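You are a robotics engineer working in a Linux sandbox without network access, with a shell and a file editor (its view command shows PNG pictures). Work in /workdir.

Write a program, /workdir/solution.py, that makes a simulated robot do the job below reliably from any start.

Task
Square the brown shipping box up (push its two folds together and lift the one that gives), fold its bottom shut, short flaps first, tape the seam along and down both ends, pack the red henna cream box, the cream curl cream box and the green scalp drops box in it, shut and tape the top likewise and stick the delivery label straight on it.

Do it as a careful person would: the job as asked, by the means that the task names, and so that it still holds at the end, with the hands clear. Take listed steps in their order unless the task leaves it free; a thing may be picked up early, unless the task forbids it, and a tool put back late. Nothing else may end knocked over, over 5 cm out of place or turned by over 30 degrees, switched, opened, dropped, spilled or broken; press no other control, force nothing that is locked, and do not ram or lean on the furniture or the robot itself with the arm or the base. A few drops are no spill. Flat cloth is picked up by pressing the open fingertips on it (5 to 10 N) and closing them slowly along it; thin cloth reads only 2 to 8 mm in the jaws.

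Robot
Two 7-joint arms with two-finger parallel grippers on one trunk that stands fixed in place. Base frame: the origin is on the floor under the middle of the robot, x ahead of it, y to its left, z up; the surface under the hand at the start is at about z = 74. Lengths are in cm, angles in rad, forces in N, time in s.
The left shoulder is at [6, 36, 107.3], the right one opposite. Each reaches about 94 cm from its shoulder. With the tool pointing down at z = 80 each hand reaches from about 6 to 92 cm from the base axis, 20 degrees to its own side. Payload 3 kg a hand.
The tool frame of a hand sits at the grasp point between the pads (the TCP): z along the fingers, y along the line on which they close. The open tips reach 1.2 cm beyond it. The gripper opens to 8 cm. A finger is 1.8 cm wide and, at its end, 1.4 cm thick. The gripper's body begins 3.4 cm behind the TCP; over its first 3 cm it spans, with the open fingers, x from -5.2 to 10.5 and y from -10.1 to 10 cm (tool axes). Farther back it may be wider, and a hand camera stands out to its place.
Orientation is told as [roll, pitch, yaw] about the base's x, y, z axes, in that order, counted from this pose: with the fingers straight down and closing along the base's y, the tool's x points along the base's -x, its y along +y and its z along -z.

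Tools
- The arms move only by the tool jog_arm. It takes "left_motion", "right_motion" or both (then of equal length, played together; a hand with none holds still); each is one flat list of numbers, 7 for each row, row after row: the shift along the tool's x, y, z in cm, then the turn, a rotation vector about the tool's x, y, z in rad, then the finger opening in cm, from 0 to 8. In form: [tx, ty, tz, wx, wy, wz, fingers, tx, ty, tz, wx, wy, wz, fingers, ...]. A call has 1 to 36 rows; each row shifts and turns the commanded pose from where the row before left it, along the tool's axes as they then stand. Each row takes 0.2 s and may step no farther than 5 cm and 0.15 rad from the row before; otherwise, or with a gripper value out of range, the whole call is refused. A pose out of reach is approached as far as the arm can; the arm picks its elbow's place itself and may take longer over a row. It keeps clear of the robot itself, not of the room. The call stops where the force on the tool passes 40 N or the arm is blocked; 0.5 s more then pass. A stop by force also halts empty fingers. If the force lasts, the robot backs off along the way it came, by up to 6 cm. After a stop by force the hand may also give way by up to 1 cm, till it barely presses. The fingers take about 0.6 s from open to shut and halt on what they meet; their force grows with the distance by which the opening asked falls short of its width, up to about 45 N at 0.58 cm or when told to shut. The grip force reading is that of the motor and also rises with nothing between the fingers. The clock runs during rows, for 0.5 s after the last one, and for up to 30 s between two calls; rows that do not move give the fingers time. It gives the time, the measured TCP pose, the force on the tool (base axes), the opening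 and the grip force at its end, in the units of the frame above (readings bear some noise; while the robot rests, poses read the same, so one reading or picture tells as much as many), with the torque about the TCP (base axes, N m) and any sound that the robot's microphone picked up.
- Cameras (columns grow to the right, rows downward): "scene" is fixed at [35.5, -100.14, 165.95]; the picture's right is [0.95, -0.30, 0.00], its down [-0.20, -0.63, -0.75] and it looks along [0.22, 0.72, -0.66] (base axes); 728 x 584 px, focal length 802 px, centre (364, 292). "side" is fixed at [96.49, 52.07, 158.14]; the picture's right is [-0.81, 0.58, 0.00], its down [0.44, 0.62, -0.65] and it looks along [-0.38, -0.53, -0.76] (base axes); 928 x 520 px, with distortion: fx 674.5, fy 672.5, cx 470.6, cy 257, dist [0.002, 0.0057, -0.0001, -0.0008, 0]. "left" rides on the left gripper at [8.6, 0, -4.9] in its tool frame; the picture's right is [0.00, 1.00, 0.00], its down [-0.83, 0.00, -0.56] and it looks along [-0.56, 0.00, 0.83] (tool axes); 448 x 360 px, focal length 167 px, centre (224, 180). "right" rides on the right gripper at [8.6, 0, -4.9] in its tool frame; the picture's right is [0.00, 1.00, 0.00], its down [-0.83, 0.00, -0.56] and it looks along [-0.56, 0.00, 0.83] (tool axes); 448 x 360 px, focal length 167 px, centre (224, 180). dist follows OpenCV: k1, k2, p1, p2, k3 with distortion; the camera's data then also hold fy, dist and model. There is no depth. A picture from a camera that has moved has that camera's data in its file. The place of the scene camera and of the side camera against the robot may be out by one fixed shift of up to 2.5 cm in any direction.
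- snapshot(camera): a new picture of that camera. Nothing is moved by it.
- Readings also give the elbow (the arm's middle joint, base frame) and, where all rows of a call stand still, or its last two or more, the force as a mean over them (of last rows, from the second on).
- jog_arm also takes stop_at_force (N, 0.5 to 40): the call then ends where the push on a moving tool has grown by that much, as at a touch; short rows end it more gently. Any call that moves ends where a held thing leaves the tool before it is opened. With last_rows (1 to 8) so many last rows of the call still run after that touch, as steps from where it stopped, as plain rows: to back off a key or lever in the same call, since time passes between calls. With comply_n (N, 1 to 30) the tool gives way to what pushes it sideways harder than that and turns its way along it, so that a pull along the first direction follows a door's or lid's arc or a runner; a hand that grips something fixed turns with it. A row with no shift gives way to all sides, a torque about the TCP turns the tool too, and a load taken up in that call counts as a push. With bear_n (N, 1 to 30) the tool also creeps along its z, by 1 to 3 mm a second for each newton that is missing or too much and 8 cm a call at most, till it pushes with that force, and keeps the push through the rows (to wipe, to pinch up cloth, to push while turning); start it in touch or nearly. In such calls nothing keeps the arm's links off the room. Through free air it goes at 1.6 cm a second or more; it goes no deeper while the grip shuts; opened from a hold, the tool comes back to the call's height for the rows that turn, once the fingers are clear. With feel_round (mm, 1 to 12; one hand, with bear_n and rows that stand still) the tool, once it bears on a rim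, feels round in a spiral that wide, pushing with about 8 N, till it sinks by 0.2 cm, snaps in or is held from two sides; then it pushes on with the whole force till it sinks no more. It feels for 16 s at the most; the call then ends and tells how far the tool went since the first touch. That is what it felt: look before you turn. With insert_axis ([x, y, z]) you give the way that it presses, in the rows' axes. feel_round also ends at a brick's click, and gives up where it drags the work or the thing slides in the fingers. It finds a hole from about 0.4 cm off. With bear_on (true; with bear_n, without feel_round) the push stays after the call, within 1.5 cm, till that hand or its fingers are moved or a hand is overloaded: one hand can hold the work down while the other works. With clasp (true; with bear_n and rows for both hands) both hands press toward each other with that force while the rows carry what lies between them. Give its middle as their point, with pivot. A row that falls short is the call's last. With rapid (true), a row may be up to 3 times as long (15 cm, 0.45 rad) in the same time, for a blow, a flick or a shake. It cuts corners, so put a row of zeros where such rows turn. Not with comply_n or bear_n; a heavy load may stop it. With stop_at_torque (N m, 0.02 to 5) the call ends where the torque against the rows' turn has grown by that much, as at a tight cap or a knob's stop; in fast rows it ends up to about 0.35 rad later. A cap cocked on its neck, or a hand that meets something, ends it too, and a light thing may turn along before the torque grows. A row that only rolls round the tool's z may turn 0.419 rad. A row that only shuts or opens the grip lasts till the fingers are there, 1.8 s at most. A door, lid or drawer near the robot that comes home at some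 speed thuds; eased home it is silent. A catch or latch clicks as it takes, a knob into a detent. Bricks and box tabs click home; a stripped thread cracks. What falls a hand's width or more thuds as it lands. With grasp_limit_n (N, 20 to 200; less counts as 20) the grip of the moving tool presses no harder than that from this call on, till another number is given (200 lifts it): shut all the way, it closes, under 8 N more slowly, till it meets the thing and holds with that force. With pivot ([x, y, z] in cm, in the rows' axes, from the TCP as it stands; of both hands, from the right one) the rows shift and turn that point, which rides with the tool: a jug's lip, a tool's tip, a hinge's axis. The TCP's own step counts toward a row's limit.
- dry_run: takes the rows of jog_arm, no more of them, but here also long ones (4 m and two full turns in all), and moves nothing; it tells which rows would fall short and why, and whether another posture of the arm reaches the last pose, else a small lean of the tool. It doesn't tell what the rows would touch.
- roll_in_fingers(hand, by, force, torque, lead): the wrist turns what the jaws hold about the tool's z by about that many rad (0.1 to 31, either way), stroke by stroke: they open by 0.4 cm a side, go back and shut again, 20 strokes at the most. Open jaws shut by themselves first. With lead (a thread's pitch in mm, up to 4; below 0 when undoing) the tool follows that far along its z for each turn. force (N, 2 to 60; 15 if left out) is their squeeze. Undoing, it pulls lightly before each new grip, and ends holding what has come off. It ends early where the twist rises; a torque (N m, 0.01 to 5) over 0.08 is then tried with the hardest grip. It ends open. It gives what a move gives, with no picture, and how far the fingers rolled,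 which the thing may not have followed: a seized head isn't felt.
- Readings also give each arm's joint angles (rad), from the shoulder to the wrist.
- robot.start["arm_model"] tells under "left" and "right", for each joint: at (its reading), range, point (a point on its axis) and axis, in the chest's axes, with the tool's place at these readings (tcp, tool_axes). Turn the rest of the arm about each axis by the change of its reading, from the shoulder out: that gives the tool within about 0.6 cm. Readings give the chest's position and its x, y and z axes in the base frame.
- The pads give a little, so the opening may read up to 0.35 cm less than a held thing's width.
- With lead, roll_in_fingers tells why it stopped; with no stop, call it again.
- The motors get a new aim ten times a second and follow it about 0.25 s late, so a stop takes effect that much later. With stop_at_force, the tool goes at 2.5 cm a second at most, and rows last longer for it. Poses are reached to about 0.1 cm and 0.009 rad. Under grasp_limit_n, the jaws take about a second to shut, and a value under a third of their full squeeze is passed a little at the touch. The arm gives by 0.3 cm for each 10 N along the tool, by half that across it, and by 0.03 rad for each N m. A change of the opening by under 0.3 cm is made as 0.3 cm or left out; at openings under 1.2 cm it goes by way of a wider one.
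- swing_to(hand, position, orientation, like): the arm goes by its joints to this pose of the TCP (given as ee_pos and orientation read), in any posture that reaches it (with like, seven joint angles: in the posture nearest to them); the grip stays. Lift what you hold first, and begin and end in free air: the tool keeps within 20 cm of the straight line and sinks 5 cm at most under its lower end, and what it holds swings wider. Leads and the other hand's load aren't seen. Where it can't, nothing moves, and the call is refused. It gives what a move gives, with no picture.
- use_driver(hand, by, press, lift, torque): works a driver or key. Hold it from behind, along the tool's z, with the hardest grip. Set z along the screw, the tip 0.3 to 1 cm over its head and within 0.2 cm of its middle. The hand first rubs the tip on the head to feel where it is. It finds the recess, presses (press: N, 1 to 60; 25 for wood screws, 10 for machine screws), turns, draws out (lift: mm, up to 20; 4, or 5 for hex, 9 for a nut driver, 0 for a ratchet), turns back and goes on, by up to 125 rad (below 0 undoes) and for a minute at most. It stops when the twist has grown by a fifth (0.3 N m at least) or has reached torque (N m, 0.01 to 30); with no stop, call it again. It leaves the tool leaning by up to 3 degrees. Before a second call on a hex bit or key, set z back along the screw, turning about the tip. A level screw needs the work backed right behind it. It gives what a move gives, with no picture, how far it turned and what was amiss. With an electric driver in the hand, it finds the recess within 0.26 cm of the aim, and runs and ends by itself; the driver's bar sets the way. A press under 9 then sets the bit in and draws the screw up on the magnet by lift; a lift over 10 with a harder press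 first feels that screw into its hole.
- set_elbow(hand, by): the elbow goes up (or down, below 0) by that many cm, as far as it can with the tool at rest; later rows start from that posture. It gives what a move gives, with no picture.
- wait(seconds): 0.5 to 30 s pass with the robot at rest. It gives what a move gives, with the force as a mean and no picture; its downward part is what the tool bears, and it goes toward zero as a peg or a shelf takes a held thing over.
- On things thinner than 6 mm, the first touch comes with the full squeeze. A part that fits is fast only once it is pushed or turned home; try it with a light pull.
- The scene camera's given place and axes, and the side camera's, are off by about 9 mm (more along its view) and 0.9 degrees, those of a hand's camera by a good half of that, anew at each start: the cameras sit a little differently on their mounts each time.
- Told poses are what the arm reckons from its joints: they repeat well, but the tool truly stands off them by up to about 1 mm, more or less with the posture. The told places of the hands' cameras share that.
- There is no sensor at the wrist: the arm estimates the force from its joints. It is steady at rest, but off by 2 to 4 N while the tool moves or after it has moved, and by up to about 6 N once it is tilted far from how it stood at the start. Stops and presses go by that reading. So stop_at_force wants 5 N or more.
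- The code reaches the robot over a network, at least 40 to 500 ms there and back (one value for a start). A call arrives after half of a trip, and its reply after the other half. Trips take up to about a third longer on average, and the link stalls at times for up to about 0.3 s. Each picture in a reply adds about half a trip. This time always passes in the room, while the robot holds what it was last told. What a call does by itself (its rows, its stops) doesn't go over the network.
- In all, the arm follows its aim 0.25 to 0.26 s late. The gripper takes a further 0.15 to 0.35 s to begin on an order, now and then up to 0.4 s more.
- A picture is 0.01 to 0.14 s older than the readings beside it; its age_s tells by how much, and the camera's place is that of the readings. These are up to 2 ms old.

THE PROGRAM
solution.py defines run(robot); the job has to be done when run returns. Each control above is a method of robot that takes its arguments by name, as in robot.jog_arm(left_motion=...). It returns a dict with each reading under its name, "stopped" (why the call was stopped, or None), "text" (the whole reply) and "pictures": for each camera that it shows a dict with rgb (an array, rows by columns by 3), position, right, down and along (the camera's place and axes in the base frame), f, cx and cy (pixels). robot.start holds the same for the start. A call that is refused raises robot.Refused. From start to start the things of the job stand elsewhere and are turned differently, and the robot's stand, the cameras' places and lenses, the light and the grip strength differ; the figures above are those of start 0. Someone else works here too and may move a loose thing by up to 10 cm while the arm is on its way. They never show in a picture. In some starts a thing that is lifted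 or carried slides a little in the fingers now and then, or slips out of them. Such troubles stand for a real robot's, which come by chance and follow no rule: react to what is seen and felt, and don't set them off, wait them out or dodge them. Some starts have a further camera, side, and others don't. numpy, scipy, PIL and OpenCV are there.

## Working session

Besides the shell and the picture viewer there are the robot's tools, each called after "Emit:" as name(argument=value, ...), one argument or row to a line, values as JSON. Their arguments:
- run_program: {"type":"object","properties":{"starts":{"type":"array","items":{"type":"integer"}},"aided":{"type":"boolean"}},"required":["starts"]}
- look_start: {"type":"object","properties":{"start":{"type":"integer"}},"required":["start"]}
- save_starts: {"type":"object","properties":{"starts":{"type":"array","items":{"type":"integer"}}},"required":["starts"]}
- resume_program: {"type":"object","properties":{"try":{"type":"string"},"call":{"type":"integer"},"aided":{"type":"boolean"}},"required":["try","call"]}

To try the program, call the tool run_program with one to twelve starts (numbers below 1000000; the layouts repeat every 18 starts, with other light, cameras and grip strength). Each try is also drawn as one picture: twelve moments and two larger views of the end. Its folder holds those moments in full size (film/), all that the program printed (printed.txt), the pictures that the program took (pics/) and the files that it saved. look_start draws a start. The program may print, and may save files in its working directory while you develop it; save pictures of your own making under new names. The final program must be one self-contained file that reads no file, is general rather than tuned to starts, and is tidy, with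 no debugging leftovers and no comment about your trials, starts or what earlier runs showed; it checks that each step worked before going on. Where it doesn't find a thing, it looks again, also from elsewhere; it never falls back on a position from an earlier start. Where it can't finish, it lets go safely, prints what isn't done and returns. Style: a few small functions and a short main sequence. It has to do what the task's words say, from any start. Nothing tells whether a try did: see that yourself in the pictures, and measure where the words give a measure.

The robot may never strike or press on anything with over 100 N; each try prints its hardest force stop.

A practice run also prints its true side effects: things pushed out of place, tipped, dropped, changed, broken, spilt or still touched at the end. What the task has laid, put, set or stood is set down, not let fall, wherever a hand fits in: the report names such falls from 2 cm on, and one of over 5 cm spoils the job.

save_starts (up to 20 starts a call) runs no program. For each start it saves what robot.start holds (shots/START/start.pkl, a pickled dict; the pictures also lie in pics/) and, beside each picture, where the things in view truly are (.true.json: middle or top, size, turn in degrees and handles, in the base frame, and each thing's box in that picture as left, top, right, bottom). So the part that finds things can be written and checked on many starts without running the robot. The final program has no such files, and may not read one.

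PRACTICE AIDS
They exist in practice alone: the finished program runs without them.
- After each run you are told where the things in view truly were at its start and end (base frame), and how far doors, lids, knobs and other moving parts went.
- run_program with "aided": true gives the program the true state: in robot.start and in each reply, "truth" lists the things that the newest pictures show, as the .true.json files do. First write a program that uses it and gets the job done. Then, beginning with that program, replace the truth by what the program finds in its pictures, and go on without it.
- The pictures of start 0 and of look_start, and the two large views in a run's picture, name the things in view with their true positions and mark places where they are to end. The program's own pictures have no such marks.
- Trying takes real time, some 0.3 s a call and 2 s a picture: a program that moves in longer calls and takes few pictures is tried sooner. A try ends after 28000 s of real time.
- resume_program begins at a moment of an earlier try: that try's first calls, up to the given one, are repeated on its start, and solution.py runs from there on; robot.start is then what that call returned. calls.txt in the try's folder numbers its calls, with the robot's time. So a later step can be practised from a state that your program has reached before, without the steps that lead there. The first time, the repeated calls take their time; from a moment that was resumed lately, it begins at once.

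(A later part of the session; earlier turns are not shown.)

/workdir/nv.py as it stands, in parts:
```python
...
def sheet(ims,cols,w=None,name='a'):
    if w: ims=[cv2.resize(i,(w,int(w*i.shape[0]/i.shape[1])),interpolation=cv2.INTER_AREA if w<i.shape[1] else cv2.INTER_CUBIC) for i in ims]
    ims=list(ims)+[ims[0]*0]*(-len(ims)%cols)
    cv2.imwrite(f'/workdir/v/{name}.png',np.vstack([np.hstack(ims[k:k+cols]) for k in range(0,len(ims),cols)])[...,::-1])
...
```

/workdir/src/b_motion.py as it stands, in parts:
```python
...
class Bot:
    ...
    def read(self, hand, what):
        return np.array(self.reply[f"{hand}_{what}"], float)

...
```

```bash
cd /workdir; cat src/e_steps.py
```

```text
# ---------------------------------------------------------------- finding things

SURVEY = [((48, 25, 108, 0), (48, -48, 108, 0)), ((54, 12, 101, 80), (60, -30, 101, -80)), ((62, 3, 106, 0), (62, -40, 106, 0)),
          ((60, 12, 100, -90), (60, -42, 100, 90)), ((56, 8, 98, -170), (58, -33, 98, 170))]


def tour(bot, lift):
    """Pictures of the table from a round of poses, as (hand, picture)."""
    pictures = []
    for poses in SURVEY:
        bot.go(*[bot.above(hand, vec(x, y, z + lift), yaw, 8) for hand, (x, y, z, yaw) in zip(HANDS, poses)], step=4.5)
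        pictures += [(hand, bot.picture(hand)) for hand in HANDS]
    return pictures


def locate(views, name, near=None, enough=.55):
    """Of the places that look like a thing, the one where its shape fits best. Gives the fit's quality and the pose."""
    fits = []
    for pose in search(views, *PATTERNS[name], near):
        (pose,), (quality,) = fit(views, [MODELS[name]], [orient_flat(views, pose) if name == "flat" else pose], WIDE)
        fits.append((quality, pose))
        if quality >= enough:
            break
    return max(fits, key=lambda result: result[0])


def survey(bot):
    """Finds everything on the table, calibrates the hand cameras on it and chooses where to work."""
    pictures = tour(bot, 4 * bot.attempt)
    bot.colour = {hand: table_colour([picture for side, picture in pictures if side == hand]) for hand in HANDS}
    views = [View(hand, picture, bot.colour[hand], bot.mount[hand]) for hand, picture in pictures]
    models = [MODELS[name] for name in THINGS]
    poses, qualities = fit(views, models, [locate(views, name, enough=0)[1] for name in THINGS], calibrate=True)
    if qualities.min() < .55:
        poses, qualities = fit(views, models, [locate(views, name)[1] for name in THINGS], calibrate=True)
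    if qualities.min() < .4:
        raise Trouble("not everything on the table was recognised")
    bot.place = dict(zip(THINGS, poses))
    map_room(bot, views)
    bot.work, bot.taping = choose_work_place(bot), choose_taping_place(bot)


def find(bot, name, views):
    """Updates the place of a thing from new views. Tells by how much it has shifted."""
    before = bot.place[name]
    (pose,), (quality,) = fit(views, [MODELS[name]], [before])
    if quality < .55:
        quality, pose = max((quality, pose), locate(views, name, before), key=lambda result: result[0])
    if quality < (.35 if name in ("flat", *CARTONS) else .8 if name == "label" else .5):
        raise Trouble(f"the {name} is not where it was")
    bot.place[name] = pose
    return norm(pose[:2] - before[:2]) + abs(wrap(pose[2] - before[2], 0, 180)) / 10


def look_around(bot):
    return [View(hand, picture, bot.colour[hand], bot.mount[hand]) for hand, picture in tour(bot, 6)]


def find_again(bot, names):
    """Looks for things all over the table."""
    views = look_around(bot)
    for name in names:
        bot.place[name] = locate(views, name)[1]
        find(bot, name, views)


def watch(bot, centre, height):
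    """Views of a place from both sides."""
    def watching(hand):
        position, yaw = vec(centre[0] - 3, centre[1] + 21.5 * SIDE[hand], height), -83 * SIDE[hand]
        return [bot.above(hand, position, yaw)[0], (position, rz(yaw) @ ry(-22) @ down(), 8)]

    bot.go(*[[bot.raised(hand, height - 4)] for hand in HANDS])
    bot.go(*map(watching, HANDS))
    return bot.look(*HANDS)


def find_box(bot, rims=None):
    """Measures the box, trying the heights of its rim that are possible. Gives the views."""
    pose, rims = bot.place["box"], rims or [bot.rim]
    for lift in (0, 5):
        views = watch(bot, pose, (rims[-1] or ON_FLAPS) + 18.5 + lift)
        trials = [(rim, np.r_[pose[:6], angle, angle] if rim else np.r_[pose[:3], angle, pose[4:]])
                  for rim in rims for angle in ((0, 50, 90) if rim else (12, 40, 65, 87))]
        quality, pose, rim = max(((*fit_box(views, *trial), trial[0]) for trial in trials), key=lambda result: result[0])
        note(bot, "box", views, quality, pose, rim)
        if quality > .45:
            bot.place["box"], bot.rim = pose, rim
            return views
        pose = np.r_[pose[:2], bot.place["box"][2:]]
    raise Trouble("the box was not recognised")


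def close_in(bot, name, stance, heights):
    """Comes down over a thing by stages and looks at each, starting anew if the thing has been moved.

    stance gives (position, yaw, gap) for each hand that is to work on the thing.
    """
    for _ in range(5):
        bot.go(**{hand: [bot.raised(hand, position[2] + heights[0])] for hand, (position, _, _) in stance().items()})
        for height in heights:
            routes = {hand: bot.above(hand, position + (0, 0, height), *rest) for hand, (position, *rest) in stance().items()}
            bot.go(**routes)
            if find(bot, name, bot.look(*routes)) > 1.5:
                break
        else:
            return {hand: (position, down(yaw), gap) for hand, (position, yaw, gap) in stance().items()}
    raise Trouble(f"the {name} does not stay in its place")


# ---------------------------------------------------------------- making room

def slide(bot, hand, name, plan, spot, gap, force, heights):
    """Presses the fingertips on a spot of a thing and slides it through the poses that plan gives."""
    def pressing(pose, turn):
        return Frame(*pose, TABLE).world(spot) + (0, 0, 1.7), pose[2] + turn, gap

    middle = plan()[:, 2].mean()
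    turn = wrap(middle + 90, WRIST[hand], 180) - middle
    over = close_in(bot, name, lambda: {hand: pressing(bot.place[name], turn)}, heights)[hand]
    bot.go(**{hand: [over]}, step=2)
    bot.go(**{hand: [(over[0] - (0, 0, 1.3), None, None)]}, step=.06, stop_at_force=5)
    path = plan()
    bot.go(**{hand: [grip(gap)] * 4}, bear_n=force)
    height = bot.aim[hand][0][2]
    route = [(vec(*position[:2], height), down(yaw), gap) for position, yaw, _ in (pressing(pose, turn) for pose in path)]
    bot.go(**{hand: route}, step=1.5, turn=5, bear_n=force)
    bot.place[name] = path[-1]
    bot.go(**{hand: [bot.raised(hand, height + heights[0])]})
    bot.take_pose(hand)
    find(bot, name, bot.look(hand))


def holding_carton(name, pose, depth):
    """Where the left hand holds a carton at a pose, with its grasp point at a depth under the top."""
    return Frame(*pose, TABLE).world((GRIP_OFFSET, 0, CARTONS[name][2] - depth)), pose[2], CARTONS[name][1] + 1.7


def pick(bot, name, depth):
    """Takes a carton with the left hand and lifts it."""
    (_, width, height), bot.depth = CARTONS[name], depth
    bot.go(right=bot.above("right", HOME["right"], 0))
    for _ in range(3):
        if not choose_grasp(bot, name)[1]:
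            slide(bot, "left", name, lambda: choose_nudge(bot, name), (0, 0, height), 4, 6, (14, 7))
        yaw = choose_grasp(bot, name)[0][2]
        grasp = close_in(bot, name, lambda: {"left": holding_carton(
            name, turned(bot.place[name], wrap(bot.place[name][2], yaw, 180)), depth)}, (16, 7.5))["left"]
        if choose_grasp(bot, name)[1]:
            break
    bot.go([(grasp[0] + (0, 0, depth + 2), *grasp[1:])], step=2.5)
    if bot.go([grasp], stop_at_force=7):
        raise Trouble(f"the fingers did not pass the {name} carton")
    bot.go([grip(0)] * 3, grasp_limit_n=20)
    if abs(bot.read("left", "finger_gap") - width) > .6:
        raise Trouble(f"the {name} carton was not gripped")
    bot.holding = name
    bot.go([bot.raised("left", TABLE + 14)], step=2.5)
    note(bot, "held_" + name, bot.look("left"))


def release(bot, hand, gap):
    bot.holding = None
    bot.go(**{hand: [grip(gap)] * 3})


def set_aside(bot, name):
    """Sets the carton in the hand down where it is out of the way."""
    pose = choose_parking(bot, name, bot.zone)
    position, yaw, gap = holding_carton(name, pose, bot.depth)
    bot.go([bot.raised("left", bot.rim + 15 if bot.rim else TABLE + 12)], step=2.5)
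    bot.go(bot.above("left", vec(*position[:2], bot.aim["left"][0][2]), yaw) + [(position + (0, 0, 2.5), None, None)], step=3)
    bot.go([(position, None, None)], stop_at_force=6)
    release(bot, "left", gap)
    bot.place[name] = pose
    bot.go([bot.raised("left", TABLE + 18)])
    find(bot, name, bot.look("left"))


def make_room(bot):
    """Sets the cartons that are in the way aside and slides the flat box to where it can be squared up."""
    if bot.attempt:
        find_again(bot, ["flat", *CARTONS])
    for _ in range(8):
        path = choose_flat_path(bot)
        bot.zone = work_zone(bot, path)
        in_way = [name for name in CARTONS if crowding(clearance(bot.zone), bot.place[name], carton_print(name), .7)]
        if in_way:
            name = max(in_way, key=lambda name: bot.place[name][1] + 99 * choose_grasp(bot, name)[1])
            pick(bot, name, .9)
            set_aside(bot, name)
        elif norm((path[-1] - path[0]) * (1, 1, .3)) > 1.8:
            bot.go(bot.above("left", HOME["left"], 0))
            slide(bot, "right", "flat", lambda: choose_flat_path(bot), (3, 0, 1.4), 8, 12, (24, 14))
        else:
            return
    raise Trouble("the flat box could not be brought into place")


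# ---------------------------------------------------------------- squaring up

PUSHES = [(0, 1.15), (8, 1.1), (14, .7), (20, .4), (30, .2), (40, .1), *[(angle, 0) for angle in range(50, 91, 10)]]


def square_up(bot):
    """Pushes the folds together, lifts the one that gives, and bends a short flap in to keep the box open."""
    def lying():
        if "flat" in bot.place:
            return Frame(*bot.place["flat"], TABLE), 0
        *pose, skew = bot.place["box"][:4]
        return Frame(*Frame(*pose).world((8.5 - WALL * sin(skew), 0, 0))[:2], pose[2], TABLE), 90 - skew

    def pushing(side, angle, push, height=0):
        x, z = ((-20.5 + push - max(.8, 5.2 - (5 * cos(angle) - .3) / max(sin(angle), .1)), 1.5) if side > 0 else
                (4.35 + 17 * cos(angle) - push, max(1.5, .9 + 17 * sin(angle) - max(angle - 50, 0) / 40)))
        return lying()[0](x, 0, z + height, down(90 - 90 * side), 5)

    def bending(angle, back=0.):
        """The end of the left hand's body bends the flap."""
        return flat.tip(vec(-21.5 - back, -5.7, 6 + angle / 70) + rz(angle) @ (0, -6.5, 0), down(90 + angle / 2), (0, -10.1, 0))

    if "flat" in bot.place:
        close_in(bot, "flat", lambda: {hand: (pushing(SIDE[hand], 0, -1.2)[0], lying()[0].yaw + 90 - 90 * SIDE[hand], 5)
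                                       for hand in HANDS}, (24, 16))
    else:
        find_box(bot)
        bot.both(pushing, [(lying()[1], -3, 22)])
    flat, opened = lying()
    bot.both(pushing, [(opened, -1.2)], step=1.5)
    bot.place.pop("flat", None)
    bot.place["box"] = vec(*flat.world((-8.5 + WALL * cos(opened), 0, 0))[:2], flat.yaw, 90 - opened, 0, 0, 0, 0)
    bot.both(pushing, [(opened, np.interp(opened, *zip(*PUSHES)))], step=.5)
    bot.both(pushing, [step for step in PUSHES if step[0] > opened], step=.8)
    bot.place["box"] = vec(*flat.world((-8.5, 0, 0))[:2], flat.yaw, 12, 26, 0, 0, 0)
    bot.go(right=[flat(3.7, 0, 14.2)], step=.5)
    bot.go(right=[grip(5)] * 4, bear_n=22, bear_on=True)
    bot.go([flat(-29, 0, 2), flat(-33.5, 0, 10), flat(-34, -12.4, 10, down(90), 0), bending(0, 1.5)])
    bot.go([bending(angle) for angle in range(0, 71, 10)] + [grip(0)] * 5, step=.7)
    bot.go([bending(30, 1), bending(0, 2)], step=1.5)
    bot.go([flat(-34, -12, 27)], [flat(5.5, 0, 15.5), flat(10, 0, 27)], step=2)
    bot.take_pose("right")
    find_box(bot)
    if bot.place["box"][3] > 24:
        raise Trouble("the box did not stay open")


def stand_up(bot):
    """Takes the open box by a bottom flap and stands it on its top flaps."""
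    def carrying(centre, yaw, height, pitch):
        return Frame(*centre, yaw, TABLE + height)(*rx(-pitch) @ vec(0, -11.55, rise), rx(90 - pitch) @ down())

    if bot.attempt:
        find_box(bot, (None, ON_FLAPS))
        if bot.rim:
            return
        if bot.place["box"][3] > 24:
            square_up(bot)
    middle, yaw, rise = bot.place["box"][:2], bot.place["box"][2], WALL * cos(bot.place["box"][3])
    top = Frame(*middle, yaw, TABLE + 2 * rise + .3)
    bot.go(bot.above("left", top.world((-13, -15.5, 17)), yaw, 6), bot.above("right", HOME["right"], 0))
    bot.go([top(-14, -13.5, 12, rx(60) @ down()), top(-14, -16, 0, rx(90) @ down()), top(0, -16, 0)])
    bot.go([top(0, -11.55, 0)], step=2)
    bot.go([grip(0)] * 3, grasp_limit_n=200)
    if not .1 < bot.read("left", "finger_gap") < .7:
        release(bot, "left", 6)
        raise Trouble("the flap was not gripped")
    bot.holding = "box"
    upright = bot.work[:2] + ((rz(FOLD_YAW) - rz(yaw)) @ (0, rise, 0))[:2]
    bot.go([carrying(middle, yaw, 14.5, 12), carrying(.7 * middle + .3 * upright, yaw, 21, 45), carrying(upright, yaw, 22, 90),
            carrying(bot.work[:2], FOLD_YAW, 22, 90), carrying(bot.work[:2], FOLD_YAW, 16.5, 90)], step=2.5, turn=7)
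    bot.go([carrying(bot.work[:2], FOLD_YAW, 13.4, 90)], stop_at_force=7)
    release(bot, "left", 3)
    bot.go([bot.raised("left", TABLE + 38)])
    bot.place["box"][:3], bot.rim = turned(bot.work, FOLD_YAW), ON_FLAPS
    find_box(bot)
```

```bash
cd /workdir; cat src/f_box.py src/g_main.py
```

```text
# ---------------------------------------------------------------- folding and moving the standing box

def box_frame(bot):
    return Frame(*bot.place["box"][:3], bot.rim)


def folded(bot):
    """Whether both long flaps lean in."""
    return bot.place["box"][6:].min() > 33


def fold_short_flaps(bot):
    """Each hand bends a short flap well past level, so that it stays down."""
    def tucking(side, inward, height, shear=0., gap=8):
        stagger = 2.6 * skew * np.clip(1.2 - inward / 5, 0, 1)
        return box(-side * (END + 5.52 - inward + stagger), -side * (2.6 - 4 * skew * shear), height,
                   ry(-8 * side) @ down(-90 * side), gap)

    box, skew = box_frame(bot), sin(bot.place["box"][3])
    bot.both(tucking, [(-1.5, 12.5), (-1.5, 5.75)])
    bot.both(tucking, [(.3, 5.75), (2.6, 5), (4.3, 3.85, .1), (5.5, 2.55, .3), (6.1, 1.45, .5), (6.3, .75, .7), (6.3, 0, .7),
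                       (6.3, -1.35, .4), (6.3, -2.6)], step=.7)
    bot.both(tucking, [(6.3, -2.6, 0, gap) for gap in np.linspace(7, 2.6, 6)])
    bot.wait(2)
    bot.both(tucking, [(6.3, -2.6, 0, 6), (6.3, 3.5), (3, 12.5)])
    bot.place["box"][3:6] = 0, 90, 90


def fold_long_flaps(bot):
    """The hands press both long flaps down at once, so that the box stays in place."""
    def pressing(side, inward, height):
        return box.tip((0, side * (WALL - inward), height), rx(-35 * side) @ down(-90 * side), (-.9, 0, 1.2), 8)

    box = box_frame(bot)
    bot.both(pressing, [(-7, 12), (-2.5, 7)])
    if bot.both(pressing, [(.3, 7), (3, 6.3), (4.7, 5), (5.5, 3), (5.7, 1.8)], step=1, stop_at_force=20):
        raise Trouble("the long flaps jammed")
    bot.both(pressing, [(5.7, 1.25)], step=.5)
    bot.wait(3)
    bot.both(pressing, [(4, 4), (0, 8), (-6, 10)])


def fold_flaps(bot):
    """Folds the upper flaps in, short ones first."""
    bring_box(bot, turned(bot.work, FOLD_YAW), (4, 8))
    if bot.place["box"][6:].max() < 33:
        fold_short_flaps(bot)
        find_box(bot)
    fold_long_flaps(bot)
    find_box(bot)
    if not folded(bot):
        raise Trouble("the long flaps were not folded")


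def shift_box(bot, goal):
    """Takes the box between the fingertips, which slip along its walls, and slides it toward a goal."""
    def clasping(side, x, y, yaw, out=-.1, lift=0.):
        lean = rx(-15 * side) if folded(bot) else ry(15) @ rx(-47 * side)
        return Frame(x, y, yaw, bot.rim).tip((0, side * (8.85 + out), lift - 2.3), lean @ down(-90 * side), (-.9, 0, 1.2), 5)

    start, *path, end = choose_box_path(bot, bot.place["box"][:3], goal)
    bot.both(clasping, [(*start, 9, 12), (*start, 3.5, 3), (*start, 2)])
    bot.both(clasping, [start], step=.5)
    bot.both(clasping, [new for old, new in zip([start, *path], path) if norm(new - old) > .01] + [end], step=2, turn=6)
    bot.both(clasping, [(*end, 2.5), (*end, 5, 6), (*end, 9, 12)])
    bot.place["box"][:3] = end


def bring_box(bot, goal, within=(3, 5)):
    """Looks at the box and shifts it till it stands at the goal. Gives its frame."""
    for _ in range(4):
        find_box(bot)
        box = box_frame(bot)
        if norm(box.origin[:2] - goal[:2]) < within[0] and abs(box.yaw - goal[2]) < within[1]:
            return box
        shift_box(bot, goal)
    raise Trouble("the box could not be brought into place")


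def roll(bot, grasp, yaw, corners, goal):
    """Clasps the long walls at a point and rolls the box over its end by a quarter turn. Gives the point's new place."""
    def clasping(side, point, angle, out=-.45):
        return Frame(*point[:2], yaw, point[2]).tip((0, side * (8.85 + out), 0), ry(angle - 90) @ rx(-73 * side) @ down(90 * side),
                                                    (.9, 0, 1.2), 5)

    def carried(angle, gap):
        return vec(*grasp[:2] + (goal - grasp[:2]) * angle / 90, TABLE + gap - (corners @ ry(angle).T)[:, 2].min()), angle

    end = carried(90, 0)[0]
    bot.both(clasping, [(grasp + (0, 0, 3), 0, 4), (grasp, 0, 1.5)])
    bot.both(clasping, [(grasp, 0)], step=.5)
    bot.both(clasping, [carried(angle, 1.5) for angle in range(0, 91, 15)], step=2, turn=6)
    bot.both(clasping, [(end, 90)], step=.5)
    bot.both(clasping, [(end, 90, 2), (end + (0, 0, 5), 90, 4)])
    return end


def turn_over(bot):
    """Stands the box on its taped bottom by two quarter turns."""
    box = bring_box(bot, bot.work)
    grasp, shift = box.world((0, 0, -5.05)), 2.5 * box.axes[:, 0]
    for hand, like in zip(HANDS, ([0, .7, .4, 2.1, 1.9, 1.1, -1], [-.3, .5, .1, 2.3, 1.7, 1.4, -1])):
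        side = SIDE[hand]
        bot.swing(hand, *box.tip((0, side * 17, 7), ry(-60) @ rx(-73 * side) @ down(90 * side), (.9, 0, 1.2))[:2], like)
    grasp = roll(bot, grasp, box.yaw, block((-12.4, 12.4), (0,), (5.4, -13.6)), bot.work[:2] + shift[:2])
    roll(bot, grasp - shift, box.yaw, block((7.9, -11.1), (0,), (-12.4, 12.4)), bot.work[:2])
    bot.go(*[[(bot.aim[hand][0] + (0, 8 * SIDE[hand], 10), None, 8)] for hand in HANDS])
    bot.home(*HANDS)
    bot.place["box"], bot.rim = vec(*bot.work[:2], box.yaw, 0, 0, 0, 0, 0), UPRIGHT
    find_box(bot)


# ---------------------------------------------------------------- taping

# The hand holds the gun close to the roll and leans back, which lays more of the pads along the handle.
GUN_GRASP, GUN_LEAN = (1.2, 0, 2.9), ry(-17)
GUN_WAY = vec(58, -52, 104)                                 # between its place and the box
ROLLER = vec(GUN_GRASP[0] - 19.5, -3.4, 0) @ GUN_LEAN       # in the tool frame


def holding_gun(bot, height, gap=None, rest="gun"):
    """The hand's pose at a height over the gun's place on the table."""
    _, pitch, level = RESTS.get(rest, (0, 0, GUN_GRASP[2]))
    return Frame(*bot.place[rest], TABLE + level + height)(*ry(-pitch) @ (GUN_GRASP[0], 0, 0), ry(-pitch / 2) @ down() @ GUN_LEAN, gap)


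def take_gun(bot, rest="gun"):
    """Grips the gun's handle from above and lifts it to beside the box."""
    width, hover = 3.6 if rest == "gun on its back" else 2.1, (22, 13) if rest == "gun" else (27, 14)
    close_in(bot, rest, lambda: {"right": (holding_gun(bot, 0, None, rest)[0], wrap(bot.place[rest][2], WRIST["right"]), 6)}, hover)
    bot.go(right=[holding_gun(bot, 12, width + 2.4, rest)])
    if bot.go(right=[holding_gun(bot, 0, None, rest)], stop_at_force=8):
        raise Trouble("the fingers did not pass the tape gun's handle")
    bot.go(right=[grip(0)] * 3, grasp_limit_n=200)
    if abs(bot.read("right", "finger_gap") - width) > .5:
        release(bot, "right", 6)
        raise Trouble("the tape gun was not gripped")
    bot.holding = "gun"
    bot.go(right=[bot.raised("right", TABLE + (14 if rest == "gun" else 30))], step=2.5)
    bot.go(right=[(position, axes @ GUN_LEAN, None) for position, axes, _ in bot.above("right", GUN_WAY, 0)])


def put_gun_back(bot):
    bot.go(right=[(GUN_WAY, down() @ GUN_LEAN, None), holding_gun(bot, 12)])
    bot.go(right=[holding_gun(bot, 1.5)], step=1)
    bot.go(right=[holding_gun(bot, 0)], stop_at_force=10)
    release(bot, "right", 4.5)
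    bot.go(right=[bot.raised("right", TABLE + 22)])


def find_fallen_gun(bot):
    """Looks for the gun all over the table, then from three sides. Tells how it lies."""
    views, pose = look_around(bot), None
    for yaws in ((-50, 50, 150), ()):
        quality, pose, rest = max(((*locate(views, rest, pose, .7), rest) for rest in RESTS), key=lambda result: result[0])
        log("    rest", rest, quality, fm(pose))
        note(bot, "rest", views)
        views = []
        for yaw in yaws:
            bot.go(right=bot.above("right", Frame(*pose, TABLE).world((4, 0, 30)) - rz(yaw) @ (4, 0, 0), yaw))
            views += bot.look("right")
    if quality < .4:
        raise Trouble("the tape gun was not found")
    bot.place[rest] = pose
    return rest


def restore_gun(bot):
    """Brings the gun back to its place. If it lies the wrong way up, it is first rolled on by quarter turns."""
    for _ in range(4):
        rest = find_fallen_gun(bot)
        if rest == "fallen gun" and norm((bot.place[rest] - bot.place["gun"]) * (1, 1, .2)) < 3:
            return
        take_gun(bot, rest)
        if rest == "fallen gun":
            return put_gun_back(bot)
        rolled = rx(80 if rest == "gun upside down" else 45) @ down() @ GUN_LEAN
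        bot.go(right=[(vec(48, -48, TABLE + 20), None, None), (vec(48, -48, TABLE + 13), rolled, None)], step=2.5)
        bot.go(right=[(vec(48, -48, TABLE + 6.5), None, None)], stop_at_force=7)
        release(bot, "right", 8)
        bot.go(right=[(bot.aim["right"][0] - 6 * rolled[:, 2], None, None), (HOME["right"], down(), None)], step=2)
    raise Trouble("the tape gun could not be turned the right way up")


def run_gun(bot, box):
    """The left hand holds the flaps shut while the gun runs up the far end, along the seam and down the near end."""
    def rolling(*steps):
        return [box.tip((x, y, z), ry(-lean - 90) @ rx(-90) @ GUN_LEAN, roller) for x, z, lean, y in ((*step, 0)[:4] for step in steps)]

    roller = ROLLER
    bot.go([box(-9, 10, 14, ry(-8) @ down(), 8), box(-9, 0, 12), box(-9, 0, 7)])
    bot.go([box(-9, 0, .9)], step=1)
    bot.go(right=rolling((0, 0, 15, -24), (8, 4, 20, -10), (15.5, 3, 18), (14.5, -4.2, 8)), step=3, turn=7)
    # A weak grip presses the roller hard enough only while the gun keeps giving way in it.
    give = np.interp(bot.read("right", "grip_force"), (24, 36), (2.4, 0))
    bot.go(right=rolling((12.3, -4.2, 8), (12.1 - give, -.3, 8)), step=1.4)
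    bot.go(right=rolling((13.4, 0, 8), (13.3, 1.8, 6), (12.5, 2.9, 4), (11.3, 2.9, 4)), step=.8)
    if not bot.go(right=rolling((11.3, 0, 4)), step=.3, stop_at_force=8):
        raise Trouble("the tape gun has slid in the fingers")
    position, axes = bot.pose("right")
    roller = ROLLER - vec(box.local(position + axes @ ROLLER)[2] - 1.65, 0, 0) @ GUN_LEAN       # as felt on the top
    log("    roller", fm(box.local(position + axes @ ROLLER), 2))
    bot.go([box(-9, 0, .9)], rolling((11.2, 1.15, 4), (2.5, 1.15, 4)), step=1)
    bot.go([box(-9, 0, 5), box(-9, 12, 8, rx(-15) @ down(-45)), box(-2, 10, 5, rx(-17) @ down(-90)), box(-1, 7.6, 2.5)])
    bot.go([box(-1, 7.6, .95)], step=.5)
    bot.go(right=rolling((-11.9, 1.15, 4), (-12.8, 1.4, 10), (-13.7, .8, 45), (-13.7, -.3, 84)), step=1, turn=7)
    bot.go(right=rolling((-12.8, -.4, 84), (-12.75, -3.6, 84)), step=.8)
    bot.go(right=rolling((-14, -3.6, 80), (-16, -3.6, 58), (-18.5, -3.6, 25), (-19, -3.6, 10), (-19, 3, 10)), step=1, turn=7)
    bot.go([box(-1, 10, 8), box(-1, 20, 16)], rolling((-10, 3, 15, -22)), step=3)


def tape(bot):
    if bot.attempt:
        restore_gun(bot)
        if is_taped(bot):
            return
    box = bring_box(bot, bot.taping, (2.5, 5))
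    bot.home(*HANDS)
    take_gun(bot)
    run_gun(bot, box)
    put_gun_back(bot)
    if not is_taped(bot):
        raise Trouble("the tape does not run along the seam and down both ends")


def shows_tape(views, box, points):
    """Whether the box is yellower at nearly all of the points than beside them."""
    found = np.zeros(len(points), bool)
    for view in views:
        pixels = np.array([view.project(box.world(points + (0, y, 0))) for y in (0, -5, 5)])
        yellow = sample(np.log(view.rgb[..., 0] / view.rgb[..., 2]), pixels)
        found |= (yellow[0] > yellow[1:].max(0) + .17) & view.shows(pixels).all(0)
    return found.mean() > .85


def is_taped(bot):
    """Looks at the seam and at both ends."""
    views = find_box(bot)
    box = box_frame(bot)
    if bot.place["box"][6:].min() < 78 or not shows_tape(views, box, block(range(-11, 12), (0,), (.25,))):
        return False
    bot.go([box(-12, 12, 16, down(-45)), box(-22, 2, 14, down(-30))], bot.above("right", HOME["right"], 0))
    near = shows_tape(bot.look("left"), box, block((-12.4,), (-1, 0, 1), (-1, -2, -3)))
    bot.go([box(-12, 12, 16, down(-45)), box(-2, 20, 16, down(-90))], [box(10, -22, 16, down(60)), box(18, -7, 14, down(135))])
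    far = shows_tape(bot.look("right"), box, block((12.4,), (-1, 0, 1), (-1, -2, -3)))
    bot.go(right=[box(10, -22, 16, down(60))])
    log("    taped", near, far, *bot.sounds)
    return near and far


# ---------------------------------------------------------------- packing and labelling

# Where each carton goes: along the box, its roll, and the height of what it is laid on, from the rim.
SLOTS = {"green": (-3.1, 14, -9.75), "cream": (2.1, -4, -9.2), "red": (0, 0, -6)}
LABEL_Y = -4.1                          # the label lies beside the seam


def packed(bot, name):
    """Looks into the box for a carton."""
    box, (x, _, floor) = box_frame(bot), SLOTS[name]
    bot.go([bot.raised("left", bot.rim + 13)])
    bot.go(bot.above("left", box.world((0, -GRIP_OFFSET, 13)), box.yaw - 90))
    views = bot.look("left")
    note(bot, "packed", views)
    model = rigid("white" if name == "cream" else name, carton_block(name) + (0, 0, bot.rim + floor - TABLE))
    (pose,), (quality,) = fit(views, [model], [vec(*box.world((x, 0, 0))[:2], box.yaw + 90)], WIDE)
    log("    packed", fm(box.local([*pose[:2], 0])[:2]), fm(pose[2] - box.yaw), quality)
    return quality > .5 or share(views, name, box.world(block(range(-10, 11), range(-6, 7), (floor + 3,))))[0].mean() > .04


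def pack_carton(bot, name):
    """Lays a carton across the box, between the short flaps' reach."""
    (_, width, height), (x, roll_angle, floor), depth = CARTONS[name], SLOTS[name], .5
    box = bring_box(bot, turned(bot.work, PACK_YAW))
    if bot.attempt:
        if packed(bot, name):
            return
        find_again(bot, [name])
    pick(bot, name, depth)
    tilted = ry(roll_angle) @ down(-90)
    middle = vec(x, 0, floor + (height * tilted[2, 2] * -1 + width * abs(tilted[2, 1])) / 2)
    x, y, z = middle + tilted @ vec(-GRIP_OFFSET, 0, depth - height / 2)
    bot.go([bot.raised("left", bot.rim + 15)])
    bot.go(bot.above("left", box.world((0, y, 15)), box.yaw - 90))
    note(bot, "held_" + name, bot.look("left"))
    bot.go([box(0, y, 7)])
    bot.go([box(0, y, 2), box(.6 * x, y, z + 4.5, tilted), box(x, y, z + 2.5)], step=1.5)
    bot.go([box(x, y, z)], stop_at_force=7)
    if bot.aim["left"][0][2] > bot.rim + z + 2:
        raise Trouble(f"the {name} carton did not go in")
    release(bot, "left", width + .9)
    del bot.place[name]
    bot.go([box(.8 * x, y, z + 3.5), box(0, y, 3, down(-90))], step=1.5)
    if not packed(bot, name):
        raise Trouble(f"the {name} carton does not lie in the box")


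def take_label(bot):
    """Pinches the end of the label that overhangs the feeder, rising as the jaws bend it up, and lifts it off."""
    def pinching(x, height, gap=None, lean=42):
        return Frame(*bot.place["label"], TABLE + 7.5).tip((x - 5.7, 0, height), ry(-lean) @ down(-90 * SIDE[hand]), (0, 0, 1.2), gap)

    hand = label_hand(bot)
    bot.home(*HANDS)
    bot.go(**{hand: [pinching(-9, 17, 3.4, 25)]})
    for _ in range(3):
        bot.go(**{hand: [pinching(-1, 9)]})
        if find(bot, "label", bot.look(hand)) < 1:
            break
    bot.go(**{hand: [pinching(-1, .3), pinching(1.9, .3)]}, step=1.2)
    bot.go(**{hand: [grip(1.8), grip(1.8), pinching(2.1, 2), grip(1.8)]}, step=.6)
    bot.holding = "label"
    bot.go(**{hand: [grip(0)] * 3}, grasp_limit_n=200)
    bot.go(**{hand: [pinching(2.1, 4), pinching(2.1, 8), pinching(-2, 15, lean=50)]}, step=1)
    views = bot.look(hand)
    note(bot, "label", views)
    if share(views, "white", Frame(*bot.place["label"], TABLE).world(block(range(-2, 5), range(-3, 4), (7.5,))))[0].mean() > .35:
        bot.holding = None
        raise Trouble("the label stayed on the feeder")


def lay_label(bot):
    """Lays the label along one half of the top, far end first."""
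    def laying(x, height, pitch, gap=None):
        return box_frame(bot).tip((x, LABEL_Y, height + .3), ry(pitch - 90) @ down(-90 * SIDE[hand]), (0, 0, 1.2), gap)

    hand = label_hand(bot)
    bot.go(**{hand: [bot.raised(hand, TABLE + 23), laying(-1, 14, 50), laying(-.9, 8, 35)]}, step=3)
    bot.go(**{hand: [laying(-.8, 6.8, 36), laying(-1.9, 5.5, 45), laying(-2.6, 4, 52), laying(-3, 2.4, 58), laying(-3.2, 2, 64)]}, step=.7)
    del bot.place["label"]
    release(bot, hand, 2)
    bot.go(**{hand: [grip(2), grip(2), laying(-5.5, 2.3, 64), laying(-8, 4, 64), laying(-10, 8, 64), laying(-8, 14, 90)]}, step=1.2)


def stick_label(bot):
    """Puts the label on the box, looks where it lies and presses it on."""
    if "label" in bot.place:
        bring_box(bot, choose_label_place(bot))
        take_label(bot)
        lay_label(bot)
    bot.home(*HANDS)
    box = box_frame(bot)
    bot.go([box(0, LABEL_Y, 15, down(), 3.5), box(0, LABEL_Y, 9)])
    views, model = bot.look("left"), rigid("white", LABEL + (0, 0, bot.rim + .3 - TABLE))
    note(bot, "label", views)
    (pose,), (quality,) = fit(views, [model], [vec(*box.world((0, LABEL_Y, 0))[:2], box.yaw)], (25, *WIDE))
    log("    label", fm(box.local([*pose[:2], 0])[:2]), fm(pose[2] - box.yaw), quality)
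    if quality < .5:
        raise Trouble("the label does not lie on the box")
    label = Frame(*pose, bot.rim)
    for x in (0, 2.3, 4.6, -2.3, -4.6):
        bot.go([label(x, 0, 2.3)])
        bot.go([label(x, 0, .3)], stop_at_force=7)
        bot.go([label(x, 0, 2.8)])
    if abs(label.yaw - box.yaw) > 6:
        raise Trouble("the label is not straight")


# ---------------------------------------------------------------- the job

def let_go(bot):
    """Sets down what is held and takes the hands clear."""
    if bot.holding in CARTONS:
        set_aside(bot, bot.holding)
    elif bot.holding == "gun":
        bot.go([bot.raised("left", bot.rim + 16)], [bot.raised("right", bot.rim + 12)], step=2)
        put_gun_back(bot)
    elif bot.holding == "label":
        lay_label(bot)
    elif bot.holding == "box":
        bot.go([(bot.aim["left"][0] - (0, 0, 12), None, None)], stop_at_force=7)
        release(bot, "left", 6)
    bot.holding = None
    with suppress(Trouble):
        bot.go(*[[(position - 5 * axes[:, 2], None, None)] for position, axes, _ in bot.aim.values()], step=1.5)
    with suppress(Trouble):
        bot.go(*[[bot.raised(hand, TABLE + 34), grip(8)] for hand in HANDS], step=3)
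    bot.home(*HANDS)


def attempt(bot, step):
    """Tries a step up to five times, letting go after each failure. Tells whether it worked."""
    for bot.attempt in range(5):
        for action in (step, let_go, let_go):
            try:
                action(bot)
                if action is step:
                    return True
                break
            except (Trouble, bot.robot.Refused) as trouble:
                print("trouble:", trouble)
    return False


STEPS = [("finding the things", survey), ("making room", make_room), ("squaring up", square_up), ("standing the box", stand_up),
         ("folding the bottom", fold_flaps), ("taping the bottom", tape), ("turning the box over", turn_over),
         *[(f"packing the {name} carton", lambda bot, name=name: pack_carton(bot, name)) for name in SLOTS],
         ("folding the top", fold_flaps), ("taping the top", tape), ("the label", stick_label)]


def run(robot):
    bot = Bot(robot)
    for number, (_, step) in enumerate(STEPS):
        if not attempt(bot, step):
            print("Not done:", ", ".join(name for name, _ in STEPS[number:]))
            return
    attempt(bot, let_go)
```

```bash
cd /workdir; cat dev.py ex.py nv.py ed.py build.sh lg.sh tl.sh; ls runs | tail -30
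```

```text
# ================= dev harness
import pickle, os, time, traceback, json
CFG = %CFG%
LOG = open('log.txt', 'a', buffering=1); TRUTH = {}; NOTES = []; N = [0]; BOT = [None]; EX = {}
def fm(v, n=1): return ','.join('0' if abs(x) < .5 * 10 ** -n else '%.*f' % (n, x) for x in np.atleast_1d(v))
def log(*a): print(*a, file=LOG)
def brief(T):
    o = {}
    for n, t in T.items():
        if 'now' in t:
            k = ''.join(w[0] for w in n.split()[1:])
            if k == 'bw': o['W'] = 180 - t['now']
            elif k[1] == 'w': o['W'] = t['now']
            elif abs(t['now']) > 1.5 and not (k[1] == 'b' and abs(t['now'] - 90) < 1): o[k[:2]] = t['now']
    s = ' '.join('%s=%.0f' % kv for kv in sorted(o.items()))
    if 'box' in T: b = T['box']; s += f" B {fm(b['centre'])} y{b['yaw']:.0f} t{b['tilt']}"
    return s
class Spy:
    def __init__(s, r): s.r, s.start, s.Refused, s.lastb, s.seen = r, r.start, r.Refused, '', []
    def __getattr__(s, name):
        def call(**kw):
            R = getattr(s.r, name)(**kw); N[0] += 1; BOT[0].now = R.get('t', 0)
            T = {t['name'].replace('brown shipping box', 'box'): t for t in R.get('truth') or []}
            for t in T.values(): t['n'] = N[0]
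            TRUTH.update(T)
            fr = [f for f in traceback.extract_stack()[:-1] if f.name not in ('go', 'both', 'look', 'picture', '<listcomp>', 'swing', 'home', 'wait', 'release')][-1]
            t = f"#{N[0]} {fr.name}:{fr.lineno} {name[:4]} {kw.get('camera', '')}"
            if 'left_ee_pos' in R:
                for h in HANDS:
                    if h + '_motion' in kw or kw.get('hand') == h:
                        t += f" |{h[0]} {fm(R[h + '_ee_pos'])} e {fm(np.array(R[h + '_ee_pos']) - BOT[0].aim[h][0]) if name == 'jog_arm' else ''} F {fm(R[h + '_force'], 0)} g{R[h + '_finger_gap']:.1f}" + (f"/{R[h + '_grip_force']:.0f}" if R[h + '_grip_force'] > 3 else '')
                        if CFG.get('q') or 'out of reach' in R['text']: t += ' q' + fm(R[h + '_joint angles']) + ' E' + fm(R[h + '_elbow'], 0)
                        if h == 'right' and BOT[0].holding == 'gun': t += ' T%.2f' % (vec(*R['right_ft_torque']) @ Rotation.from_euler('xyz', R['right_orientation']).as_matrix() @ down() @ GUN_LEAN.T)[2]
                ex = [l for l in R['text'].split('\n') if not l.startswith(('t:', 'left_', 'right_', 'chest', 'stops so far', 'left joints', 'right joints')) and l not in s.seen and not (l.startswith('hardest') and s.seen.append(l))]
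                if ex: t += ' !! ' + ' '.join(ex).replace('the force on the tool', 'F').split('; the commanded')[0][:260]
            hn = BOT[0].holding
            if hn and hn != 'box' and 'left_ee_pos' in R:
                tn = dict(red='red henna cream box', cream='cream curl cream box', green='green scalp drops box', label='delivery label', gun='red tape gun')[hn]
                if tn in T:
                    h = 'right' if hn == 'gun' else 'left'; A = Rotation.from_euler('xyz', R[h + '_orientation']).as_matrix() @ down()
                    t += f" H {fm((vec(*T[tn]['centre']) - R[h + '_ee_pos']) @ A @ (GUN_LEAN.T if hn == 'gun' else np.eye(3)), 2 if hn == 'gun' else 1)} t{T[tn].get('tilt')}"
            b = brief(T)
            if b and b != s.lastb: t += ' || ' + b; s.lastb = b
            log(t); return R
        return call
def true_pose(name):
    T = TRUTH
    try:
        if name == 'flat':
            a, b = [vec(*T[k]['centre'][:2]) for k in ('box left wall', 'box back wall')]; d = (b - a) / norm(b - a)
            return vec(*a + 12 * d, np.degrees(np.arctan2(d[1], d[0])))
        if name == 'gun':
            g = T['red tape gun']; return vec(*(vec(*g['centre']) + rz(g['yaw']) @ vec(-5.36, -1.67, 0))[:2], g['yaw'])
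        if name in ('box', 'tube'):
            f, k = vec(*T['box']['centre']), vec(*T['box back wall']['centre']); W = 180 - T['box back wall']['now']; y = T['box']['yaw']
            if name == 'tube': return vec(*(f + rz(y) @ vec(8.5, 0, 0))[:2], y, W)
            y = wrap(y, 0, 180); d = (k - f) @ rz(y)
            return vec(*(f + k)[:2] / 2, y, d[0] / d[1])
        t = T[dict(red='red henna cream box', cream='cream curl cream box', green='green scalp drops box', label='delivery label')[name]]
        return vec(*t['centre'][:2], t['yaw'] + 90)
    except KeyError: return None
def err(name, p):
    t = true_pose(name)
    return '' if t is None else 'err ' + fm([*(p - t)[:2], wrap(p[2] - t[2], 0, 180), *(p[3:len(t)] - t[3:])], 2)
_View = View
class View(_View):
    def __init__(s, hand, picture, table, mount): _View.__init__(s, hand, picture, table, mount); s.raw = (hand, picture, table, mount.copy())
def note(bot, tag, views, *r):
    if r:
        t = true_pose('box' if r[2] else 'tube'); e = ''
        if t is not None:
            if r[2]: t[3] = np.degrees(np.arctan(t[3]))
            else: t[:2] += (rz(t[2]) @ (-8.5 + 8.6 * cos(t[3]), 0, 0))[:2]; t[3] = 90 - t[3]
            e = 'err ' + fm(r[1][:4] - t)
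        log('    box', r[2], fm(r[1]), 'q%.2f' % r[0], e)
    pickle.dump(dict(tag=tag, n=N[0], views=[v.raw for v in views], truth=dict(TRUTH), place={k: np.array(v) for k, v in bot.place.items()}, rim=bot.rim,
                     aim=dict(bot.aim), pose={h: bot.pose(h) for h in HANDS}, true={k: true_pose(k) for k in ('box', 'tube', 'gun', 'label')}), open('n%03d_%s.pkl' % (N[0], tag), 'wb'))
_fit = fit
def fit(views, models, guesses, *a, **k):
    t = time.process_time(); P, Q = _fit(views, models, guesses, *a, **k)
    for m, p, q in zip(models, P, Q):
        n = [k for k in MODELS if MODELS[k] is m]
        if n: log('    fit', *n, fm(p), 'q%.2f' % q, err(n[0], p) if n else '', 't%.1f' % (time.process_time() - t))
    if k.get('calibrate'): note(BOT[0], 'survey', views)
    return P, Q
def variant():
    for k in range(99):
        try: os.mkdir(f'/workdir/st/v{k}'); log('VARIANT', k); print('variant', k); return k
        except FileExistsError: pass
def run(robot):
    import glob
    first = 0
    if robot.start.get('t', 1) > 0:
        files = sorted(glob.glob('/workdir/runs/*_' + os.getcwd().split('_')[-1] + '/state*.pkl'))[::-1]
        for f in files:
            state, n, T = pickle.load(open(f, 'rb'))
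            if n and -.1 < robot.start['t'] - state['reply']['t'] < CFG.get('tol', 3.5) and CFG.get('src', '') in f: break
        else: print('no state', robot.start['t'], os.getcwd(), len(files)); return
        first = int(f.split('state')[1][:-4]); bot = BOT[0] = Bot(Spy(robot)) if 'left_ee_pos' in robot.start else Bot.__new__(Bot)
        bot.sounds = []; bot.__dict__.update(state); bot.robot = Spy(robot); TRUTH.update(T); N[0] = n; log('from', f)
    else: bot = BOT[0] = Bot(Spy(robot))
    for k in range(first, CFG.get('last', len(STEPS) - 1) + 1):
        pickle.dump(({a: b for a, b in bot.__dict__.items() if a != 'robot'}, N[0], TRUTH), open(f'state{k}.pkl', 'wb'))
        log(f"== {k} {STEPS[k][0]} call {N[0]} t {bot.reply['t']:.0f}")
        def step(b, f=EX.get(k, STEPS[k][1])):
            try: f(b)
            except Exception as e:
                log('XX', ' <- '.join(f'{f.name}:{f.lineno}' for f in traceback.extract_tb(e.__traceback__)[::-1][:-1]), repr(e)[:200]); print('step', k, 'call', N[0], end=' ')
                if 'truth' in robot.start or 1:
                    for c in ('scene',):
                        try: bot.robot.snapshot(camera=c)
                        except Exception: pass
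                raise
        try: ok = step(bot) or True if CFG.get('once') else attempt(bot, step)
        except Exception as e: ok = False; print(repr(e)[:150])
        if not ok: print('FAILED', k, STEPS[k][0], 'call', N[0]); return
        if k == 0 and bot.work is not None: log('    work', fm(bot.work))
    if 'last' not in CFG: attempt(bot, let_go)
    print('done', N[0], bot.reply['t'])
def resume_from(robot, f):
    state, n, T = pickle.load(open('/workdir/runs/' + f, 'rb')); bot = BOT[0] = Bot(Spy(robot)); keep = dict(bot.__dict__)
    bot.__dict__.update(state); bot.__dict__.update({k: keep[k] for k in ('robot', 'reply', 'aim')}); TRUTH.update(T); return bot
def run(robot):
    bot = resume_from(robot, '072_start31/state5.pkl'); bot.attempt = 1
    def scene(): bot.robot.snapshot(camera='scene'); g = TRUTH['red tape gun']; log('    GUN', fm(g['centre']), g['yaw'], g.get('tilt'))
    try:
        restore_gun(bot); scene()
        take_gun(bot)
        for k in range(2):
            rolled = rx(-75 if k == 0 else -50) @ down() @ GUN_LEAN
            bot.go(right=[(vec(52, -62, TABLE + 20), None, None), (vec(52, -62, TABLE + 13), rolled, None)], step=2.5)
            bot.go(right=[(vec(52, -62, TABLE + 6.5), None, None)], stop_at_force=7); release(bot, "right", 8)
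            bot.go(right=[(bot.aim["right"][0] - 6 * rolled[:, 2], None, None), (HOME["right"], down(), None)], step=2); scene()
            r = find_fallen_gun(bot)
            if r == 'gun upside down' or k: break
            take_gun(bot, r)
        restore_gun(bot); scene()
    except Trouble as e: print(e); log('XX', traceback.format_exc()[-600:]); scene()
# offline access to notes
import pickle,glob,sys,os
src=''.join(open(f).read() for f in sorted(glob.glob('/workdir/src/*.py'))); exec(src)
def load(f):
    d=pickle.load(open(f,'rb')); d['V']=[View(*v) for v in d['views']]; d['f']=f.split('runs/')[-1]; return d
def notes(pat): return [load(f) for p in pat.split(',') for f in sorted(glob.glob('/workdir/runs/'+p))]
def sheet(ims,cols,w=None,name='a'):
    if w: ims=[cv2.resize(i,(w,int(w*i.shape[0]/i.shape[1])),interpolation=cv2.INTER_AREA if w<i.shape[1] else cv2.INTER_CUBIC) for i in ims]
    ims=list(ims)+[ims[0]*0]*(-len(ims)%cols)
    cv2.imwrite(f'/workdir/v/{name}.png',np.vstack([np.hstack(ims[k:k+cols]) for k in range(0,len(ims),cols)])[...,::-1])
def pic(d,k,g=.7): return np.ascontiguousarray((255*(d['views'][k][1]['rgb']/255.)**g).astype('u1'))
def txt(i,t): cv2.putText(i,t,(3,14),0,.45,(255,255,0),1); return i
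def fm(v,n=1): return ','.join('%.*f'%(n,x) for x in np.atleast_1d(v))
def sub(f,a,b,n=1):
    s=open('/workdir/src/'+f).read(); assert s.count(a)>=1,(f,a); assert n==0 or s.count(a)==n,(f,a,s.count(a)); open('/workdir/src/'+f,'w').write(s.replace(a,b))
def between(f,a,b,new):
    s=open('/workdir/src/'+f).read(); i=s.index(a); j=s.index(b,i) if b else len(s); open('/workdir/src/'+f,'w').write(s[:i]+new+s[j:])
#!/bin/bash
# build.sh -> final solution ; build.sh "dict(...)" [ex.py] -> with dev harness (and an experiment)
cd /workdir; cat src/*.py > solution.py; rm -rf st/v[0-9]*
if [ -n "$1" ]; then python3 - "$1" <<'Q'
import sys
open('/workdir/solution.py','a').write(open('/workdir/dev.py').read().replace('%CFG%',sys.argv[1]))
Q
fi
[ -n "$2" ] && cat $2 >> solution.py
cd /tmp && python3 -c "exec(open('/workdir/solution.py').read())" && wc -l /workdir/solution.py
#!/bin/bash
# lg.sh RUN from to [width]: log lines between two call numbers
awk -v a=$2 -v b=$3 '/^#/{n=substr($1,2)+0} n>=a&&n<=b' /workdir/runs/$1/log.txt | grep -v " snap [lrs]" | sed 's/ jog_  */ /; s/ g8.0//g; s/ e 0,0,0 / /g' | cut -c1-${4:-190}
#!/bin/bash
# tl.sh RUN : compact taping log
grep -v " snap [lrs]\|^    fit" /workdir/runs/$1/log.txt | sed -n '/take_gun/,$p' | sed 's/ || .* B / B /; s/ || .*//; s/go:[0-9]* //; s/ jog_  */ /; s/ e [-0-9.,]* / /g; s/ g8.0//g; s/!! heard://; s/|[rl] [-0-9.,]* //g; s/ q[-0-9.,]*//g; s/:[0-9]* / /' | cut -c1-${2:-130}
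063_start14
063_start16
063_start3
063_start6
063_start8
064_start13
065_start12
065_start13
065_start2
066_start13
067_start13
068_start13
069_start13
070_start13
071_start10
071_start11
071_start15
071_start17
071_start9
072_start31
072_start32
072_start38
072_start39
072_start42
072_start44
073_start31
074_start31
075_start31
076_start31
077_start31
```

```bash
cd /workdir; ls runs/077_start31 runs/077_start31/pics | head -60; ./lg.sh 077_start31 0 999 200 | tail -50
```

```text
runs/077_start31:
calls.txt
film
film.png
log.txt
n015_rest.pkl
n021_rest.pkl
pics
printed.txt
solution.py

runs/077_start31/pics:
207_left.json
207_left.png
208_right.json
208_right.png
210_left.json
210_left.png
211_right.json
211_right.png
213_left.json
213_left.png
214_right.json
214_right.png
216_left.json
216_left.png
217_right.json
217_right.png
219_left.json
219_left.png
220_right.json
220_right.png
223_right.json
223_right.png
225_right.json
225_right.png
227_right.json
227_right.png
230_right.json
230_right.png
232_right.json
232_right.png
236_scene.json
236_scene.png
#1 tour:646 |l 48.0,25.0,114.0 F 0,1,0 |r 48.0,-48.0,114.1 e 0,0,0.1 F 0,0,-1 || W=88 rb=92 B 60.5,-28.9,87.6 y31 t90
#4 tour:646 |l 53.9,12.0,107.0 e -0.1,0,0 F 2,0,-1 |r 60.1,-30.1,106.9 e 0.1,-0.1,-0.1 F 1,0,-1
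#7 tour:646 |l 61.9,2.9,112.0 e -0.1,-0.1,0 F 1,3,0 |r 62.1,-40.1,112.0 e 0.1,-0.1,0 F 0,0,0
#10 tour:646 |l 59.8,12.0,106.0 e -0.2,0,0 F 2,0,-1 |r 60.0,-42.0,106.0 F 0,-1,1
#13 tour:646 |l 55.9,8.0,104.0 e -0.1,0,0 F -1,0,1 |r 58.1,-33.1,104.0 e 0.1,-0.1,0 F 0,0,-1
    fit gun upside down 82.9,-33.8,-91.9 q0.55  t0.1
    fit gun upside down 83.2,-26.7,87.6 q0.29  t0.1
    fit gun upside down 74.0,-49.7,66.5 q0.24  t0.2
    fit gun on its back 81.4,-32.9,-111.9 q0.43  t0.2
    fit gun on its back 82.2,-26.9,99.7 q0.18  t0.2
    fit gun on its back 74.2,-51.2,64.7 q0.16  t0.3
    fit fallen gun 80.5,-33.3,-111.1 q0.41  t0.3
    fit fallen gun 83.1,-26.7,87.5 q0.22  t0.2
    fit fallen gun 80.6,-51.8,79.3 q0.28  t0.3
    rest gun upside down 0.547683923705722 82.9,-33.8,-91.9
#16 find_fallen_gun:1072 |r 80.3,-35.0,104.0 e 0,-0.2,0 F -1,0,0
#18 find_fallen_gun:1072 |r 80.3,-41.0,103.9 e 0.1,-0.1,-0.1 F 0,1,-1
#20 find_fallen_gun:1072 |r 84.5,-40.2,103.9 e -1.8,-0.5,-0.1 F 1,0,0 q-0.1,1.1,0.2,0.4,-0.2,1.6,-2.2 E38,-38,114 !! right hand out of reach, approached as far as the arm can: row 9 (row 9: the arm is
    fit gun upside down 83.9,-33.8,-95.0 q0.65  t0.1
    fit gun upside down 84.5,-26.9,85.8 q0.30  t0.1
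    fit gun upside down 78.5,-44.4,-94.1 q0.11  t0.1
    fit gun on its back 83.4,-33.0,-106.2 q0.23  t0.1
    fit gun on its back 84.1,-27.1,82.0 q0.11  t0.1
    fit gun on its back 78.1,-40.1,76.7 q0.11  t0.1
    fit fallen gun 84.4,-26.9,85.9 q0.30  t0.0
    fit fallen gun 81.7,-33.2,-113.0 q0.46  t0.1
    fit fallen gun 78.4,-44.3,-96.0 q0.13  t0.1
    rest gun upside down 0.6533864541832669 83.9,-33.8,-95.0
#22 close_in:735 |r 84.5,-40.2,103.9 F 0,0,0
#23 close_in:738 |r 83.8,-35.0,103.9 e 0,0.1,0.1 F 1,0,1 g6.0
    fit gun upside down 84.6,-33.7,-95.7 q0.76  t0.0
#25 close_in:738 |r 84.5,-34.9,91.0 e 0,0,0.2 F 0,0,1 g6.0
    fit gun upside down 84.4,-33.6,-95.6 q0.88  t0.0
#27 take_gun:1043 |r 84.2,-34.8,88.9 e 0,0,0.1 F 0,0,-1 g4.5
#28 take_gun:1044 |r 84.2,-34.8,80.7 e 0,0,3.9 F 1,1,2 g4.5 !! stopped in row 3 (right hand): F changed by as much as was asked
XX Traceback (most recent call last):
  File "solution.py", line 1448, in run
    restore_gun(bot); scene()
    ~~~~~~~~~~~^^^^^
  File "solution.py", line 1086, in restore_gun
    take_gun(bot, rest)
    ~~~~~~~~^^^^^^^^^^^
  File "solution.py", line 1045, in take_gun
    raise Trouble("the fingers did not pass the tape gun's handle")
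<run_path>.Trouble: the fingers did not pass the tape gun's handle

    GUN 82.4,-38.9,76.7 -99.0 176
```

```bash
cd /workdir; cat > t.py <<'E'
exec(open('nv.py').read())
import json
from PIL import Image
ims=[np.array(Image.open(f'runs/077_start31/pics/{n}.png').convert('RGB')) for n in ('223_right','225_right','230_right','232_right')]
ims=[cv2.resize(i,(672,540),interpolation=cv2.INTER_CUBIC) for i in ims]
sheet(ims,2)
E
python3 t.py
```

```text
(no output)
```

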